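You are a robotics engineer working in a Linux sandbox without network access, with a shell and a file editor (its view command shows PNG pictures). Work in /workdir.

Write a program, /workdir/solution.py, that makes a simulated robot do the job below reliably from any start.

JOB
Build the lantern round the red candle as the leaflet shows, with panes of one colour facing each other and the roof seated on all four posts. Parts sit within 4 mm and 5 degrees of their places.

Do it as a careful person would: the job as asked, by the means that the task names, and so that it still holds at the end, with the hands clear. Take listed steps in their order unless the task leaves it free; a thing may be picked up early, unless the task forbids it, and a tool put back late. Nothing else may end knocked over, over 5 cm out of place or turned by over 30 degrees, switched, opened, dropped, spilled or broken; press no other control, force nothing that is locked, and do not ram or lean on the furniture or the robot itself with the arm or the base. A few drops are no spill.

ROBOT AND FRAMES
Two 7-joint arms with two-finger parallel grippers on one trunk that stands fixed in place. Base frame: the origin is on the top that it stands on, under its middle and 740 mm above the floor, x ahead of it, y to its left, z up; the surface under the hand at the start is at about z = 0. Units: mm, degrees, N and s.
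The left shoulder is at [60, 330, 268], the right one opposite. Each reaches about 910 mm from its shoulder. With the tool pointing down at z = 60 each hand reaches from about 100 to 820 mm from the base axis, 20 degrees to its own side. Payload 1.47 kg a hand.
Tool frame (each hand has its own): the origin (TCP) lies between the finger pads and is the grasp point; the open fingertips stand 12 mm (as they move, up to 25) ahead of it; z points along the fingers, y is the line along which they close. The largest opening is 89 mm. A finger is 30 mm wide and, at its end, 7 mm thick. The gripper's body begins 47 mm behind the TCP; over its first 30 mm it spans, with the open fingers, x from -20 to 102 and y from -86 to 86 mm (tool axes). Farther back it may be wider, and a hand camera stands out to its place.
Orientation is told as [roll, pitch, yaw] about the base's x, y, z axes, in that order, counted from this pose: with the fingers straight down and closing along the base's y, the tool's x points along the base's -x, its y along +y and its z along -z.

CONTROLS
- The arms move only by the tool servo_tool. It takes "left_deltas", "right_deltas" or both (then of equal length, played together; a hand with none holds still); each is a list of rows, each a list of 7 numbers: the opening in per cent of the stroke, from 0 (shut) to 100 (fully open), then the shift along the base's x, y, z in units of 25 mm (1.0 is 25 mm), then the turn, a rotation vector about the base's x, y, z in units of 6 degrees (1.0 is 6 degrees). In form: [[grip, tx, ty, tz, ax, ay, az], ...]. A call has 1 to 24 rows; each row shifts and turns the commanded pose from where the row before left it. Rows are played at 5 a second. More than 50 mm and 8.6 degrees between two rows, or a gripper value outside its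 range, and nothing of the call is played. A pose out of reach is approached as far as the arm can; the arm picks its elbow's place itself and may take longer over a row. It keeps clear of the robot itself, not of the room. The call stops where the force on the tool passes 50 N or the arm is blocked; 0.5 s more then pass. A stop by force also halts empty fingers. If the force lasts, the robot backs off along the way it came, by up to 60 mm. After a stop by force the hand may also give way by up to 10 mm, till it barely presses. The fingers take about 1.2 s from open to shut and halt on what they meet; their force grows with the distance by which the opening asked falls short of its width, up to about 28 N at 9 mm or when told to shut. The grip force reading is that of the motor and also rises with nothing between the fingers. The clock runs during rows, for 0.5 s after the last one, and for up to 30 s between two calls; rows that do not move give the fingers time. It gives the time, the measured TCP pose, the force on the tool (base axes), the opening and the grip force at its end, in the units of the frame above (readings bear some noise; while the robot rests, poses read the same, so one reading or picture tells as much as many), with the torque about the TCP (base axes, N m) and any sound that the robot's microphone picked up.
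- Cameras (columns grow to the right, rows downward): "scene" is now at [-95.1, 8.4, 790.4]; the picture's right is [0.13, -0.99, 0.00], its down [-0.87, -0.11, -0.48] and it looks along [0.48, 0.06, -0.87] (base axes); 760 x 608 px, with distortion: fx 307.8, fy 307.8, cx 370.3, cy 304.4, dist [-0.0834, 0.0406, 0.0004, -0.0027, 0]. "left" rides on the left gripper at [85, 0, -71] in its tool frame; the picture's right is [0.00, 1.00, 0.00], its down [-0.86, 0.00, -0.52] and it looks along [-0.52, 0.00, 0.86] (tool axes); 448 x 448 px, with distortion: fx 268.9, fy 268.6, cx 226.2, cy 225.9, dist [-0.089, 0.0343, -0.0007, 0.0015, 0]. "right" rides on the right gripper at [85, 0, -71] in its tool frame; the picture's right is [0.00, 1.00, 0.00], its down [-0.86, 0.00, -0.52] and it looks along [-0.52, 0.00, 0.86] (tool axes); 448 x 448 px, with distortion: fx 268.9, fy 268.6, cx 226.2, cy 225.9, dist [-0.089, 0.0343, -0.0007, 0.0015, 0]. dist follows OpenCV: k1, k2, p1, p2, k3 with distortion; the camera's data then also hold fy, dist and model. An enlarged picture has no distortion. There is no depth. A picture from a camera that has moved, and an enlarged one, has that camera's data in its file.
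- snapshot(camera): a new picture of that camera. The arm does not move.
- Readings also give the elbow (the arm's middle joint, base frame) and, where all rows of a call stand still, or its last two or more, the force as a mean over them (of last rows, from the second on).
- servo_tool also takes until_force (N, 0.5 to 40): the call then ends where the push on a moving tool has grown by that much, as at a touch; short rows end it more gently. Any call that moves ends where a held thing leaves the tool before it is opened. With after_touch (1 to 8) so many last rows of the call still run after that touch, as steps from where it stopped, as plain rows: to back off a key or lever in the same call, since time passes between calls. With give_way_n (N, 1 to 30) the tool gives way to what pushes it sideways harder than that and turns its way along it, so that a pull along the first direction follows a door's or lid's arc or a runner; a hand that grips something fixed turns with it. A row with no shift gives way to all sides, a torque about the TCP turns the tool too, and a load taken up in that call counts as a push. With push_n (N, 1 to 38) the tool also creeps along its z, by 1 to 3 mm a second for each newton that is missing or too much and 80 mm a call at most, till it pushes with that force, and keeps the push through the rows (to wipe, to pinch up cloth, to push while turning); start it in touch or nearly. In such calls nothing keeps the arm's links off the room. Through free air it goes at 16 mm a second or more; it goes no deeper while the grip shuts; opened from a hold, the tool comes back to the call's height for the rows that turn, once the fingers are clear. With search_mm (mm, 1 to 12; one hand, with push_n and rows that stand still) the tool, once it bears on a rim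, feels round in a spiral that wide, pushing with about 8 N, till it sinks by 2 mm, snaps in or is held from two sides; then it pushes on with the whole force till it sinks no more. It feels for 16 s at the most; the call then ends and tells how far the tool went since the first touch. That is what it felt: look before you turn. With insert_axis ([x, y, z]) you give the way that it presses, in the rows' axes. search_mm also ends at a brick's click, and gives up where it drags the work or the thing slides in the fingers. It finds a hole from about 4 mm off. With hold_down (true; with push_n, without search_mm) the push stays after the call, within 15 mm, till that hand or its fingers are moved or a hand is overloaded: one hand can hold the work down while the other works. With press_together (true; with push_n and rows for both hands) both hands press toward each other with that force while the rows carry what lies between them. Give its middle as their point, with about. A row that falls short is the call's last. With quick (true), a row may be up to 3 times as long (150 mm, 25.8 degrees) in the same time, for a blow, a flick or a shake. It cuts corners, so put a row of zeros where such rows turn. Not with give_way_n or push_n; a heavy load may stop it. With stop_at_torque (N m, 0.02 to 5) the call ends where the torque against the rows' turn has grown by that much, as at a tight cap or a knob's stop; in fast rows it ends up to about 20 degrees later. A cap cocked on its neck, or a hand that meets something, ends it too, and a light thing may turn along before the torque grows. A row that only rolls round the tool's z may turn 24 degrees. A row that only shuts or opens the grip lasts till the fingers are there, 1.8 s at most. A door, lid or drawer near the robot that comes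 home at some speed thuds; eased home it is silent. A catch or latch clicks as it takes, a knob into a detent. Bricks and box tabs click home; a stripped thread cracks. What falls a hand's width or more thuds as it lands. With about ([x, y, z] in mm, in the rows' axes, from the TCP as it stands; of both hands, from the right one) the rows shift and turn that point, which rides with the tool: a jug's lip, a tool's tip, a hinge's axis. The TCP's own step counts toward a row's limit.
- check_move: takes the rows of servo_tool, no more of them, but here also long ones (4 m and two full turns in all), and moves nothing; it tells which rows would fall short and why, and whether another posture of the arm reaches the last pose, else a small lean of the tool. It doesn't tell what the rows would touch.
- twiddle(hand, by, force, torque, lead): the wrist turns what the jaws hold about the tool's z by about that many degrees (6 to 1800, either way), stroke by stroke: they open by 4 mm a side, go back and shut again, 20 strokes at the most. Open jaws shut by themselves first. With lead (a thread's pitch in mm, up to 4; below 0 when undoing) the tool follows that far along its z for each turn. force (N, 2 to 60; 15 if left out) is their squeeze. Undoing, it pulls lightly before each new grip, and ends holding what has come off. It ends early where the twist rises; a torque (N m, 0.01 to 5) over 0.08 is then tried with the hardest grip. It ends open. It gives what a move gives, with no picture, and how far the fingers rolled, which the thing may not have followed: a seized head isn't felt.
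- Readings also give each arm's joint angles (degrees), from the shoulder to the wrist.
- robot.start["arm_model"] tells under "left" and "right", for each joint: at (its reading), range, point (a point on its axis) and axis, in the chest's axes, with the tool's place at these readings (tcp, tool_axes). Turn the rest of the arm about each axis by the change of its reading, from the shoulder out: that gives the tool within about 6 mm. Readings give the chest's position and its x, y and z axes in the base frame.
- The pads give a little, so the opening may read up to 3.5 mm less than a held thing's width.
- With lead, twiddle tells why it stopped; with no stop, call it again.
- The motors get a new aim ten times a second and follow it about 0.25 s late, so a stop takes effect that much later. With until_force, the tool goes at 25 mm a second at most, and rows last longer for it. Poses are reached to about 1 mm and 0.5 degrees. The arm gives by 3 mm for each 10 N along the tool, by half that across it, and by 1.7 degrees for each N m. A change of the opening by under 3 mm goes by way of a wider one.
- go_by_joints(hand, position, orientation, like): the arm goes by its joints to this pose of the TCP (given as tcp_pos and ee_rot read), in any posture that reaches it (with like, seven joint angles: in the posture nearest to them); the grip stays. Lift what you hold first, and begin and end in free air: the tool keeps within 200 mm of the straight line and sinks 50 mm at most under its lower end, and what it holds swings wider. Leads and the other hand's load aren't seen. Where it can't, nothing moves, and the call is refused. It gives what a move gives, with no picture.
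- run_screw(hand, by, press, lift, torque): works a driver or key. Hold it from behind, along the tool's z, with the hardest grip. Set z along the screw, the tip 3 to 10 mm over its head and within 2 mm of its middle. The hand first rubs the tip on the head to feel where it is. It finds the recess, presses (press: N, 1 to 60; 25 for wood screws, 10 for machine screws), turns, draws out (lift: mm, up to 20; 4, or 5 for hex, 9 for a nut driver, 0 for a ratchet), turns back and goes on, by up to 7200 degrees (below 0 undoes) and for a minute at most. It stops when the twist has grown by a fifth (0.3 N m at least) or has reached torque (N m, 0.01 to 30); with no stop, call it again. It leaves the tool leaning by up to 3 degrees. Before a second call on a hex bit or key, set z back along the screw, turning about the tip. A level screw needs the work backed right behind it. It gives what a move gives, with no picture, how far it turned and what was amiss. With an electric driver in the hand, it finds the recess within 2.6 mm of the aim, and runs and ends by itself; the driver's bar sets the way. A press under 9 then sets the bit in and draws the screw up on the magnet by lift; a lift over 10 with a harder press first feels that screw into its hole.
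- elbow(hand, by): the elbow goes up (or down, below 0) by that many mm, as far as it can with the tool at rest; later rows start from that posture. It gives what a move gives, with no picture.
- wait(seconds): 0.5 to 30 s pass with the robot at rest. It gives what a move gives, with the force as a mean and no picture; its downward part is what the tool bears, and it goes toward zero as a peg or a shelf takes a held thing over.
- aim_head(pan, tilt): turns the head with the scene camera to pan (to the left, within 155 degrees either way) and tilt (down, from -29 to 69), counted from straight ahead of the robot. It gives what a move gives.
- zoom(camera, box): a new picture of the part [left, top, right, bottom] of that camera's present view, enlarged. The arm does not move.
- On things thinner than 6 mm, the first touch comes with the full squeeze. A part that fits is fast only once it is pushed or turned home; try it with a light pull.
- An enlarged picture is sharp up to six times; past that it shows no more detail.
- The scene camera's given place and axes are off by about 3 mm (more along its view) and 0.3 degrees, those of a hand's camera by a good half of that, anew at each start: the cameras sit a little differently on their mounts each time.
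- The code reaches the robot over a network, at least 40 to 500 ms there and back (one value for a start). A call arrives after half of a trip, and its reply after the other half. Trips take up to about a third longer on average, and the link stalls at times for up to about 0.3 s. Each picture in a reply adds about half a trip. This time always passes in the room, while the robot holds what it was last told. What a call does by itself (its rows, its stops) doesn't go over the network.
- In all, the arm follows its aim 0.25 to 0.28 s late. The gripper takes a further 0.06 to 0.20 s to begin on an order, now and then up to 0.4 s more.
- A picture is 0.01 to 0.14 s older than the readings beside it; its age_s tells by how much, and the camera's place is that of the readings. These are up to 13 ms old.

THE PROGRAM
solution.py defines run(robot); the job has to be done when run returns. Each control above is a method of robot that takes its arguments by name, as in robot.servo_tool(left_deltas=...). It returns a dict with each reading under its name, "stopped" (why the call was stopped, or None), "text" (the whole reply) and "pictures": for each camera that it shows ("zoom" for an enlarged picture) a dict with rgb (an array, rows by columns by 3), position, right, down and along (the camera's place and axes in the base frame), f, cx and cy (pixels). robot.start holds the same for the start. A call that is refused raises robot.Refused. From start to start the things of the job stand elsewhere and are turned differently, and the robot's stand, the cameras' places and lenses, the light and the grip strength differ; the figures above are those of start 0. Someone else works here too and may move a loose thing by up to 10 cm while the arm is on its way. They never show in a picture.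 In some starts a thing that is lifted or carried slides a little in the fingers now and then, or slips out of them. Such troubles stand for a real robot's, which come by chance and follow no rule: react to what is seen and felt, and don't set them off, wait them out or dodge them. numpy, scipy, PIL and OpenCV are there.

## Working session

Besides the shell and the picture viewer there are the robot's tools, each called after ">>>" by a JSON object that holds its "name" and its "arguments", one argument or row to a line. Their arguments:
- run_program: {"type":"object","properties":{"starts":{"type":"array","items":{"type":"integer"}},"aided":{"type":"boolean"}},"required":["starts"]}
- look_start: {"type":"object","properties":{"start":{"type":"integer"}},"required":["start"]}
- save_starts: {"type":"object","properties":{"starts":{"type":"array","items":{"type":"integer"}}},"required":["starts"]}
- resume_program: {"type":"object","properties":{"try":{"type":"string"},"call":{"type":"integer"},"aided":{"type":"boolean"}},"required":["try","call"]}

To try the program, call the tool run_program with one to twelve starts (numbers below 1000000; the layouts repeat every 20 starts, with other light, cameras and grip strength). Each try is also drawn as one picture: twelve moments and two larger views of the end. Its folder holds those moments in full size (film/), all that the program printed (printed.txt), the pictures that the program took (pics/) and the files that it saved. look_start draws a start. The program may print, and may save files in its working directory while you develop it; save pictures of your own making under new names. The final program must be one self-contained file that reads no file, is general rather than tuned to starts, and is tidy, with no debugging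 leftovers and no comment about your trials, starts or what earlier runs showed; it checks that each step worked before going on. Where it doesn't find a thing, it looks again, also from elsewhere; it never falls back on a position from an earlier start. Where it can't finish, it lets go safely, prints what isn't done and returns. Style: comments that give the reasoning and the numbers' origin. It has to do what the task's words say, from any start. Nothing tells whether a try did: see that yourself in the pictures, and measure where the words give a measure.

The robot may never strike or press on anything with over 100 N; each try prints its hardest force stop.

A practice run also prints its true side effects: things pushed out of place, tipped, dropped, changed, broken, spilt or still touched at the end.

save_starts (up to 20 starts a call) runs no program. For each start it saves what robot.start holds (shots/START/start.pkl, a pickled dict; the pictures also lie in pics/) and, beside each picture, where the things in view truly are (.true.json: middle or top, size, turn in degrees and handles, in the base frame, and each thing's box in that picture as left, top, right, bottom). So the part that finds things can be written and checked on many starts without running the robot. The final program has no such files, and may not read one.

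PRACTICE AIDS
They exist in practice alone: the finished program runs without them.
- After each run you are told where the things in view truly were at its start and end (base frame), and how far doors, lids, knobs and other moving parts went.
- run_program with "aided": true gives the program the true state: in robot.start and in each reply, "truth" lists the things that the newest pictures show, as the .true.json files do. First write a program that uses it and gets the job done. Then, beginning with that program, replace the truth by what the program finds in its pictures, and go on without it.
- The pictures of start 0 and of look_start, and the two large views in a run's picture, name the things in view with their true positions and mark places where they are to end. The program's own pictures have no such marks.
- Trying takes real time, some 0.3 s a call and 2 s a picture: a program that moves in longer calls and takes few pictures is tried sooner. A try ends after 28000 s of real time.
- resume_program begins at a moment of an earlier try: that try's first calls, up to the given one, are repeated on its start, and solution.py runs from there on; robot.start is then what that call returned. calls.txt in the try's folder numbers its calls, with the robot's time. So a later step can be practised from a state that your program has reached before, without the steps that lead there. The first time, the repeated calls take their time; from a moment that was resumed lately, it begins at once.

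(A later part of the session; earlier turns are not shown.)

>>> {"name": "run_program", "arguments": {
  "starts": [77,97,117,137,79,99,78,75,74,60]
}}

```text
start 77: the program ran to its end; ended at 852 s after 653 calls; force stops 0; side effects: none; picture: runs/039_start77/film.png
truly, at the start (base frame, mm): lantern foot middle [81.0, 148.0, 12.0], turned 156.0 degrees; pillar candle middle [238.0, -108.0, 40.0], turned -97.0 degrees; grooved post middle [244.0, 152.0, 83.0], turned 123.0 degrees; grooved post middle [274.0, 106.0, 83.0], turned -147.0 degrees; grooved post middle [304.0, 60.0, 83.0], turned 33.0 degrees; grooved post middle [335.0, 14.0, 83.0], turned -147.0 degrees; amber pane middle [361.0, -119.0, 68.0], turned 23.0 degrees; frosted pane middle [379.0, -160.0, 68.0], turned 23.0 degrees; amber pane middle [413.0, -240.0, 68.0], turned 23.0 degrees; frosted pane middle [395.0, -197.0, 68.0], turned 23.0 degrees; lantern roof middle [279.0, -397.0, 33.0], turned -162.0 degrees; pane block middle [387.0, -178.0, 15.0], turned -67.0 degrees; post block middle [289.0, 83.0, 15.0], turned -57.0 degrees; leaflet middle [587.0, -50.0, 133.0], turned -90.0 degrees; wooden lid middle [588.0, 370.0, 79.0], turned -96.0 degrees
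truly, at the end (base frame, mm): lantern foot middle [81.0, 148.0, 12.0], turned 156.0 degrees; pillar candle middle [82.0, 148.0, 56.0], turned 3.0 degrees; grooved post middle [57.0, 211.0, 83.0], turned -113.0 degrees; grooved post middle [18.0, 123.0, 83.0], turned -24.0 degrees; grooved post middle [144.0, 172.0, 83.0], turned 156.0 degrees; grooved post middle [106.0, 84.0, 83.0], turned 66.0 degrees; amber pane middle [100.0, 192.0, 84.0], turned 156.0 degrees; frosted pane middle [38.0, 168.0, 84.0], turned 66.0 degrees; amber pane middle [62.0, 104.0, 84.0], turned -24.0 degrees; frosted pane middle [124.0, 128.0, 84.0], turned 66.0 degrees; lantern roof middle [82.0, 148.0, 181.0], turned 66.0 degrees; wooden lid middle [588.0, 370.0, 79.0], turned -96.0 degrees; wooden lid middle [613.0, 465.0, 79.0], turned -82.0 degrees; candle middle [588.0, 370.0, 40.0], turned -96.0 degrees
The lantern is built.
[653   852] END

start 97: the program ran to its end; ended at 799 s after 623 calls; force stops 0; side effects: none; picture: runs/039_start97/film.png
truly, at the start (base frame, mm): lantern foot middle [81.0, 148.0, 12.0], turned 156.0 degrees; pillar candle middle [238.0, -108.0, 40.0], turned -97.0 degrees; grooved post middle [244.0, 152.0, 83.0], turned 123.0 degrees; grooved post middle [274.0, 106.0, 83.0], turned -147.0 degrees; grooved post middle [304.0, 60.0, 83.0], turned 33.0 degrees; grooved post middle [335.0, 14.0, 83.0], turned -147.0 degrees; amber pane middle [361.0, -119.0, 68.0], turned 23.0 degrees; frosted pane middle [379.0, -160.0, 68.0], turned 23.0 degrees; amber pane middle [413.0, -240.0, 68.0], turned 23.0 degrees; frosted pane middle [395.0, -197.0, 68.0], turned 23.0 degrees; lantern roof middle [279.0, -397.0, 33.0],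 turned -162.0 degrees; leaflet middle [587.0, -50.0, 133.0], turned -90.0 degrees; post block middle [289.0, 83.0, 15.0], turned -57.0 degrees; pane block middle [387.0, -178.0, 15.0], turned -67.0 degrees; wooden lid middle [588.0, 370.0, 79.0], turned -96.0 degrees; candle middle [588.0, 370.0, 40.0], turned -96.0 degrees
truly, at the end (base frame, mm): lantern foot middle [81.0, 148.0, 12.0], turned 156.0 degrees; pillar candle middle [81.0, 147.0, 56.0], turned 3.0 degrees; grooved post middle [57.0, 211.0, 83.0], turned -115.0 degrees; grooved post middle [18.0, 123.0, 83.0], turned -24.0 degrees; grooved post middle [145.0, 172.0, 83.0], turned 156.0 degrees; grooved post middle [106.0, 85.0, 83.0], turned 66.0 degrees; amber pane middle [101.0, 192.0, 84.0], turned 156.0 degrees; frosted pane middle [37.0, 167.0, 84.0], turned 66.0 degrees; amber pane middle [62.0, 104.0, 84.0], turned -24.0 degrees; frosted pane middle [125.0, 129.0, 84.0], turned 66.0 degrees; lantern roof middle [82.0, 147.0, 181.0], turned 66.0 degrees; wooden lid middle [588.0, 370.0, 79.0], turned -96.0 degrees; wooden lid middle [613.0, 465.0, 79.0], turned -82.0 degrees; candle middle [588.0, 370.0, 40.0], turned -96.0 degrees
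The lantern is built.
[623   799] END

start 117: the program ran to its end; ended at 1790 s after 1126 calls; force stops 1, the hardest at 50 N; side effects: none; picture: runs/039_start117/film.png
truly, at the start (base frame, mm): lantern foot middle [81.0, 148.0, 12.0], turned 156.0 degrees; pillar candle middle [238.0, -108.0, 40.0], turned -97.0 degrees; grooved post middle [244.0, 152.0, 83.0], turned 123.0 degrees; grooved post middle [274.0, 106.0, 83.0], turned -147.0 degrees; grooved post middle [304.0, 60.0, 83.0], turned 33.0 degrees; grooved post middle [335.0, 14.0, 83.0], turned -147.0 degrees; amber pane middle [361.0, -119.0, 68.0], turned 23.0 degrees; frosted pane middle [379.0, -160.0, 68.0], turned 23.0 degrees; amber pane middle [414.0, -240.0, 68.0], turned 23.0 degrees; frosted pane middle [395.0, -197.0, 68.0], turned 23.0 degrees; lantern roof middle [279.0, -397.0, 33.0], turned -162.0 degrees; pane block middle [387.0, -178.0, 15.0], turned -67.0 degrees; leaflet middle [587.0, -50.0, 133.0], turned -90.0 degrees; post block middle [289.0, 83.0, 15.0], turned -57.0 degrees; wooden lid middle [588.0, 370.0, 79.0], turned -96.0 degrees; candle middle [588.0, 370.0, 40.0], turned -96.0 degrees
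truly, at the end (base frame, mm): lantern foot middle [81.0, 148.0, 12.0], turned 156.0 degrees; pillar candle middle [81.0, 147.0, 56.0], turned 5.0 degrees; grooved post middle [57.0, 211.0, 83.0], turned -114.0 degrees; grooved post middle [18.0, 123.0, 83.0], turned -24.0 degrees; grooved post middle [144.0, 173.0, 83.0], turned 156.0 degrees; grooved post middle [106.0, 85.0, 83.0], turned 66.0 degrees; amber pane middle [203.0, -35.0, 2.0], turned 150.0 degrees; frosted pane middle [379.0, -160.0, 68.0], turned 23.0 degrees; amber pane middle [62.0, 104.0, 84.0], turned -24.0 degrees; frosted pane middle [395.0, -197.0, 68.0], turned 23.0 degrees; lantern roof middle [279.0, -397.0, 33.0], turned -162.0 degrees; wooden lid middle [588.0, 370.0, 79.0], turned -96.0 degrees; wooden lid middle [613.0, 465.0, 79.0], turned -82.0 degrees; candle middle [588.0, 370.0, 40.0], turned -96.0 degrees
Trouble: the pane doesn't go into its place.
Trouble: the left arm met something.
[685  1030] SOUND heard: thud
Not in place: pane, pane, pane, roof.
[1126  1790] END

start 137: the program ran to its end; ended at 931 s after 776 calls; force stops 0; side effects: none; picture: runs/039_start137/film.png
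truly, at the start (base frame, mm): lantern foot middle [81.0, 148.0, 12.0], turned 156.0 degrees; pillar candle middle [238.0, -108.0, 40.0], turned -97.0 degrees; grooved post middle [244.0, 152.0, 83.0], turned 123.0 degrees; grooved post middle [274.0, 106.0, 83.0], turned -147.0 degrees; grooved post middle [304.0, 60.0, 83.0], turned 33.0 degrees; grooved post middle [335.0, 14.0, 83.0], turned -147.0 degrees; amber pane middle [361.0, -119.0, 68.0], turned 23.0 degrees; frosted pane middle [379.0, -160.0, 68.0], turned 23.0 degrees; amber pane middle [413.0, -240.0, 68.0], turned 23.0 degrees; frosted pane middle [395.0, -197.0, 68.0], turned 23.0 degrees; lantern roof middle [279.0, -397.0, 33.0], turned -162.0 degrees; post block middle [289.0, 83.0, 15.0], turned -57.0 degrees; pane block middle [387.0, -178.0, 15.0], turned -67.0 degrees; leaflet middle [587.0, -50.0, 133.0], turned -90.0 degrees; wooden lid middle [588.0, 370.0, 79.0], turned -96.0 degrees; candle middle [588.0, 370.0, 40.0], turned -96.0 degrees
truly, at the end (base frame, mm): lantern foot middle [81.0, 148.0, 12.0], turned 156.0 degrees; pillar candle middle [82.0, 147.0, 56.0], turned 2.0 degrees; grooved post middle [57.0, 211.0, 83.0], turned -113.0 degrees; grooved post middle [18.0, 123.0, 83.0], turned -23.0 degrees; grooved post middle [145.0, 172.0, 83.0], turned 156.0 degrees; grooved post middle [106.0, 85.0, 83.0], turned 67.0 degrees; amber pane middle [101.0, 192.0, 84.0], turned 156.0 degrees; frosted pane middle [38.0, 168.0, 84.0], turned 66.0 degrees; amber pane middle [62.0, 104.0, 84.0], turned -24.0 degrees; frosted pane middle [125.0, 129.0, 84.0], turned 66.0 degrees; lantern roof middle [81.0, 147.0, 181.0], turned 157.0 degrees; wooden lid middle [588.0, 370.0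, 79.0], turned -96.0 degrees; wooden lid middle [613.0, 465.0, 79.0], turned -82.0 degrees; candle middle [588.0, 370.0, 40.0], turned -96.0 degrees
Trouble: a post isn't standing in its socket.
Trouble: the roof isn't where it was.
Trouble: a post isn't standing in its socket.
The lantern is built.
[776   931] END

start 79: the program ran to its end; ended at 725 s after 559 calls; force stops 0; side effects: none; picture: runs/039_start79/film.png
truly, at the start (base frame, mm): lantern foot middle [224.0, 42.0, 12.0], turned 18.0 degrees; pillar candle middle [-65.0, 79.0, 40.0], turned 78.0 degrees; grooved post middle [197.0, 345.0, 83.0], turned 96.0 degrees; grooved post middle [203.0, 290.0, 83.0], turned -174.0 degrees; grooved post middle [208.0, 235.0, 83.0], turned 6.0 degrees; grooved post middle [214.0, 180.0, 83.0], turned -174.0 degrees; amber pane middle [251.0, -204.0, 68.0], turned 0.0 degrees; frosted pane middle [251.0, -248.0, 68.0], turned 0.0 degrees; amber pane middle [252.0, -336.0, 68.0], turned 0.0 degrees; frosted pane middle [251.0, -289.0, 68.0], turned 0.0 degrees; lantern roof middle [24.0, -168.0, 33.0], turned -141.0 degrees; leaflet middle [431.0, 22.0, 133.0], turned -89.0 degrees; pane block middle [251.0, -269.0, 15.0], turned -90.0 degrees; post block middle [206.0, 263.0, 15.0], turned -84.0 degrees; wooden lid middle [438.0, 420.0, 79.0], turned -96.0 degrees; candle middle [438.0, 420.0, 40.0], turned -96.0 degrees
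truly, at the end (base frame, mm): lantern foot middle [224.0, 42.0, 12.0], turned 18.0 degrees; pillar candle middle [223.0, 41.0, 56.0], turned -172.0 degrees; grooved post middle [163.0, 72.0, 83.0], turned -72.0 degrees; grooved post middle [285.0, 11.0, 83.0], turned 108.0 degrees; grooved post middle [193.0, -19.0, 83.0], turned 18.0 degrees; grooved post middle [255.0, 103.0, 83.0], turned -162.0 degrees; amber pane middle [208.0, 87.0, 84.0], turned 18.0 degrees; frosted pane middle [178.0, 26.0, 84.0], turned 108.0 degrees; lantern roof middle [223.0, 42.0, 181.0], turned -162.0 degrees; wooden lid middle [438.0, 420.0, 79.0], turned -96.0 degrees; wooden lid middle [463.0, 515.0, 79.0], turned -82.0 degrees; candle middle [438.0, 420.0, 40.0], turned -96.0 degrees; candle middle [463.0, 515.0, 40.0], turned -82.0 degrees; pane block middle [251.0, -269.0, 15.0], turned -90.0 degrees; post block middle [206.0, 263.0, 15.0], turned -84.0 degrees
The lantern is built.
[559   725] END

start 99: the program ran to its end; ended at 792 s after 605 calls; force stops 0; side effects: none; picture: runs/039_start99/film.png
truly, at the start (base frame, mm): lantern foot middle [224.0, 42.0, 12.0], turned 18.0 degrees; pillar candle middle [-65.0, 79.0, 40.0], turned 78.0 degrees; grooved post middle [197.0, 345.0, 83.0], turned 96.0 degrees; grooved post middle [203.0, 290.0, 83.0], turned -174.0 degrees; grooved post middle [208.0, 235.0, 83.0], turned 6.0 degrees; grooved post middle [214.0, 180.0, 83.0], turned -174.0 degrees; amber pane middle [251.0, -204.0, 68.0], turned 0.0 degrees; frosted pane middle [251.0, -248.0, 68.0], turned 0.0 degrees; amber pane middle [252.0, -336.0, 68.0], turned 0.0 degrees; frosted pane middle [251.0, -289.0, 68.0], turned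 0.0 degrees; lantern roof middle [24.0, -168.0, 33.0], turned -141.0 degrees; leaflet middle [431.0, 22.0, 133.0], turned -89.0 degrees; pane block middle [251.0, -269.0, 15.0], turned -90.0 degrees; wooden lid middle [438.0, 420.0, 79.0], turned -96.0 degrees; candle middle [438.0, 420.0, 40.0], turned -96.0 degrees; post block middle [206.0, 263.0, 15.0], turned -84.0 degrees
truly, at the end (base frame, mm): lantern foot middle [224.0, 42.0, 12.0], turned 18.0 degrees; pillar candle middle [224.0, 41.0, 56.0], turned 60.0 degrees; grooved post middle [163.0, 72.0, 83.0], turned -72.0 degrees; grooved post middle [285.0, 11.0, 83.0], turned 108.0 degrees; grooved post middle [193.0, -19.0, 83.0], turned 18.0 degrees; grooved post middle [255.0, 102.0, 83.0], turned -163.0 degrees; amber pane middle [210.0, 88.0, 84.0], turned 18.0 degrees; frosted pane middle [178.0, 26.0, 84.0], turned 108.0 degrees; lantern roof middle [224.0, 42.0, 181.0], turned -162.0 degrees; wooden lid middle [438.0, 420.0, 79.0], turned -96.0 degrees; wooden lid middle [463.0, 515.0, 79.0], turned -82.0 degrees; candle middle [438.0, 420.0, 40.0], turned -96.0 degrees; candle middle [463.0, 515.0, 40.0], turned -82.0 degrees; pane block middle [251.0, -269.0, 15.0], turned -90.0 degrees; post block middle [206.0, 263.0, 15.0], turned -84.0 degrees
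Trouble: the candle isn't where it was.
The lantern is built.
[605   792] END

start 78: the program ran to its end; ended at 763 s after 579 calls; force stops 0; side effects: none; picture: runs/039_start78/film.png
truly, at the start (base frame, mm): lantern foot middle [293.0, 38.0, 12.0], turned -63.0 degrees; pillar candle middle [433.0, -2.0, 40.0], turned 153.0 degrees; grooved post middle [265.0, 348.0, 83.0], turned 114.0 degrees; grooved post middle [287.0, 298.0, 83.0], turned -156.0 degrees; grooved post middle [310.0, 247.0, 83.0], turned 24.0 degrees; grooved post middle [332.0, 197.0, 83.0], turned -156.0 degrees; amber pane middle [416.0, -182.0, 68.0], turned -11.0 degrees; frosted pane middle [408.0, -225.0, 68.0], turned -11.0 degrees; amber pane middle [392.0, -312.0, 68.0], turned -11.0 degrees; frosted pane middle [401.0, -265.0, 68.0], turned -11.0 degrees; lantern roof middle [210.0, -228.0, 33.0], turned -36.0 degrees; pane block middle [404.0, -245.0, 15.0], turned -101.0 degrees; post block middle [299.0, 272.0, 15.0], turned -66.0 degrees; leaflet middle [587.0, 0.0, 133.0], turned -90.0 degrees; wooden lid middle [588.0, 420.0, 79.0], turned -96.0 degrees
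truly, at the end (base frame, mm): lantern foot middle [293.0, 38.0, 12.0], turned -63.0 degrees; pillar candle middle [294.0, 38.0, 56.0], turned 144.0 degrees; grooved post middle [229.0, 60.0, 83.0], turned -62.0 degrees; grooved post middle [358.0, 17.0, 83.0], turned 117.0 degrees; grooved post middle [272.0, -27.0, 83.0], turned 27.0 degrees; grooved post middle [315.0, 103.0, 83.0], turned -153.0 degrees; amber pane middle [271.0, 81.0, 84.0], turned 26.0 degrees; frosted pane middle [251.0, 16.0, 84.0], turned -64.0 degrees; amber pane middle [316.0, -5.0, 84.0], turned 27.0 degrees; frosted pane middle [336.0, 60.0, 84.0], turned -63.0 degrees; lantern roof middle [294.0, 38.0, 181.0], turned -63.0 degrees; wooden lid middle [588.0, 420.0, 79.0], turned -96.0 degrees; post block middle [299.0, 272.0, 15.0], turned -66.0 degrees; wooden lid middle [613.0, 515.0, 79.0], turned -82.0 degrees; pane block middle [404.0, -246.0, 15.0], turned -101.0 degrees; candle middle [588.0, 420.0, 40.0], turned -96.0 degrees
The lantern is built.
[579   763] END

start 75: the program ran to its end; ended at 1244 s after 693 calls; force stops 0; side effects: none; picture: runs/039_start75/film.png
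truly, at the start (base frame, mm): lantern foot middle [179.0, 23.0, 12.0], turned -171.0 degrees; pillar candle middle [421.0, 13.0, 40.0], turned 47.0 degrees; grooved post middle [310.0, 305.0, 83.0], turned 91.0 degrees; grooved post middle [311.0, 250.0, 83.0], turned -179.0 degrees; grooved post middle [312.0, 195.0, 83.0], turned 1.0 degrees; grooved post middle [314.0, 140.0, 83.0], turned -179.0 degrees; amber pane middle [423.0, -87.0, 68.0], turned 15.0 degrees; frosted pane middle [435.0, -130.0, 68.0], turned 15.0 degrees; amber pane middle [458.0, -214.0, 68.0], turned 15.0 degrees; frosted pane middle [445.0, -169.0, 68.0], turned 15.0 degrees; lantern roof middle [228.0, -324.0, 33.0], turned -60.0 degrees; leaflet middle [634.0, 83.0, 133.0], turned -90.0 degrees; pane block middle [440.0, -149.0, 15.0], turned -75.0 degrees; post block middle [312.0, 222.0, 15.0], turned -89.0 degrees; wooden lid middle [638.0, 420.0, 79.0], turned -96.0 degrees; candle middle [638.0, 420.0, 40.0], turned -96.0 degrees
truly, at the end (base frame, mm): lantern foot middle [179.0, 23.0, 12.0], turned -171.0 degrees; pillar candle middle [179.0, 23.0, 56.0], turned 33.0 degrees; grooved post middle [124.0, 63.0, 83.0], turned -81.0 degrees; grooved post middle [219.0, 78.0, 83.0], turned -172.0 degrees; grooved post middle [139.0, -32.0, 83.0], turned 9.0 degrees; grooved post middle [234.0, -16.0, 83.0], turned 99.0 degrees; amber pane middle [172.0, 71.0, 84.0], turned 9.0 degrees; frosted pane middle [132.0, 15.0, 84.0], turned 99.0 degrees; amber pane middle [187.0, -24.0, 84.0], turned 10.0 degrees; frosted pane middle [227.0, 31.0, 84.0], turned 99.0 degrees; lantern roof middle [179.0, 23.0, 181.0], turned -81.0 degrees; wooden lid middle [638.0, 420.0, 79.0],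 turned -96.0 degrees; post block middle [312.0, 222.0, 15.0], turned -89.0 degrees
Trouble: the post doesn't go into its place.
The lantern is built.
[693  1244] END

start 74: the program ran to its end; ended at 1011 s after 592 calls; force stops 0; side effects: none; picture: runs/039_start74/film.png
truly, at the start (base frame, mm): lantern foot middle [163.0, 2.0, 12.0], turned -157.0 degrees; pillar candle middle [401.0, 13.0, 40.0], turned 124.0 degrees; grooved post middle [310.0, 354.0, 83.0], turned 112.0 degrees; grooved post middle [330.0, 303.0, 83.0], turned -158.0 degrees; grooved post middle [350.0, 252.0, 83.0], turned 22.0 degrees; grooved post middle [370.0, 201.0, 83.0], turned -158.0 degrees; amber pane middle [419.0, -187.0, 68.0], turned 1.0 degrees; frosted pane middle [419.0, -231.0, 68.0], turned 1.0 degrees; amber pane middle [420.0, -319.0, 68.0], turned 1.0 degrees; frosted pane middle [420.0, -271.0, 68.0], turned 1.0 degrees; lantern roof middle [242.0, -211.0, 33.0], turned -69.0 degrees; pane block middle [419.0, -251.0, 15.0], turned -89.0 degrees; post block middle [340.0, 277.0, 15.0], turned -68.0 degrees; leaflet middle [587.0, 0.0, 133.0], turned -90.0 degrees; wooden lid middle [588.0, 420.0, 79.0], turned -96.0 degrees; candle middle [588.0, 420.0, 40.0], turned -96.0 degrees
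truly, at the end (base frame, mm): lantern foot middle [163.0, 2.0, 12.0], turned -157.0 degrees; pillar candle middle [163.0, 2.0, 56.0], turned -42.0 degrees; grooved post middle [100.0, 26.0, 83.0], turned -66.0 degrees; grooved post middle [226.0, -23.0, 83.0], turned 114.0 degrees; grooved post middle [139.0, -62.0, 83.0], turned 23.0 degrees; grooved post middle [188.0, 65.0, 83.0], turned -157.0 degrees; amber pane middle [145.0, 46.0, 84.0], turned 24.0 degrees; frosted pane middle [119.0, -17.0, 84.0], turned 113.0 degrees; frosted pane middle [207.0, 21.0, 84.0], turned 114.0 degrees; lantern roof middle [163.0, 1.0, 181.0], turned -67.0 degrees; wooden lid middle [588.0, 420.0, 79.0], turned -96.0 degrees; post block middle [340.0, 277.0, 15.0], turned -68.0 degrees; wooden lid middle [613.0, 515.0, 79.0], turned -82.0 degrees; pane block middle [419.0, -251.0, 15.0], turned -89.0 degrees; candle middle [588.0, 420.0, 40.0], turned -96.0 degrees
Trouble: the candle has slipped out of the fingers.
[103   141] SOUND heard: thud
The lantern is built.
[592  1011] END

start 60: the program ran to its end; ended at 707 s after 523 calls; force stops 0; side effects: none; picture: runs/039_start60/film.png
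truly, at the start (base frame, mm): lantern foot middle [403.0, 62.0, 12.0], turned 44.0 degrees; pillar candle middle [526.0, 364.0, 40.0], turned -100.0 degrees; grooved post middle [360.0, 383.0, 83.0], turned 60.0 degrees; grooved post middle [333.0, 336.0, 83.0], turned 150.0 degrees; grooved post middle [306.0, 288.0, 83.0], turned -30.0 degrees; grooved post middle [279.0, 240.0, 83.0], turned 150.0 degrees; amber pane middle [438.0, -84.0, 68.0], turned -5.0 degrees; frosted pane middle [434.0, -128.0, 68.0], turned -5.0 degrees; amber pane middle [427.0, -215.0, 68.0], turned -5.0 degrees; frosted pane middle [431.0, -168.0, 68.0], turned -5.0 degrees; lantern roof middle [182.0, -219.0, 33.0], turned 86.0 degrees; pane block middle [433.0, -148.0, 15.0], turned -95.0 degrees; post block middle [320.0, 312.0, 15.0], turned -120.0 degrees; leaflet middle [621.0, 87.0, 133.0], turned -92.0 degrees
truly, at the end (base frame, mm): lantern foot middle [403.0, 62.0, 12.0], turned 44.0 degrees; pillar candle middle [403.0, 62.0, 56.0], turned -116.0 degrees; grooved post middle [402.0, -7.0, 83.0], turned 45.0 degrees; grooved post middle [404.0, 130.0, 83.0], turned -136.0 degrees; grooved post middle [335.0, 63.0, 83.0], turned -46.0 degrees; grooved post middle [471.0, 61.0, 83.0], turned 136.0 degrees; amber pane middle [437.0, 95.0, 84.0], turned -46.0 degrees; frosted pane middle [369.0, 95.0, 84.0], turned 44.0 degrees; amber pane middle [368.0, 29.0, 84.0], turned -46.0 degrees; frosted pane middle [436.0, 26.0, 84.0], turned 44.0 degrees; lantern roof middle [403.0, 62.0, 181.0], turned -45.0 degrees; post block middle [320.0, 312.0, 15.0], turned -120.0 degrees; wooden lid middle [638.0, 470.0, 79.0], turned -96.0 degrees
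Trouble: the pane has slipped out of the fingers.
The lantern is built.
[523   707] END
```

```bash
cd /workdir; wc -l src/*; cat dev/brief.sh; cat dev/build.sh
```

```text
   160 src/10_geometry.py
   139 src/20_parts.py
   332 src/30_vision.py
   168 src/35_stray.py
   329 src/40_arm.py
   417 src/50_bench.py
   748 src/60_build.py
  2293 total
#!/bin/bash
# brief.sh RUN [extra grep]
for d in /workdir/runs/$1_start*; do echo "== ${d##*start}"; grep "DROP\|^Trouble\|scouted\|>> hand_over\|>> stow\|RECOV\|FAILED\|SLIP\|STOP${2:+\\|$2}" $d/log.txt | grep -v "slipped out" | sed 's/np.float64//; s/array//g' | cut -c1-110 | awk '/scouted/{if(p&&$0~/scouted 0\.[6-9]/&&p~/scouted 0\.[6-9]/){p=$0;next} if(p)print p; p=$0; next} {if(p)print p; p=""; print} END{if(p)print p}'; done
#!/bin/bash
cd /workdir; cat src/[0-9]*.py > solution.py
if [ "$1" = dev ]; then cat dev/hooks.py >> solution.py; fi
if [ -n "$2" ]; then cat $2 >> solution.py; fi
python3 -m py_compile solution.py && wc -l solution.py
```

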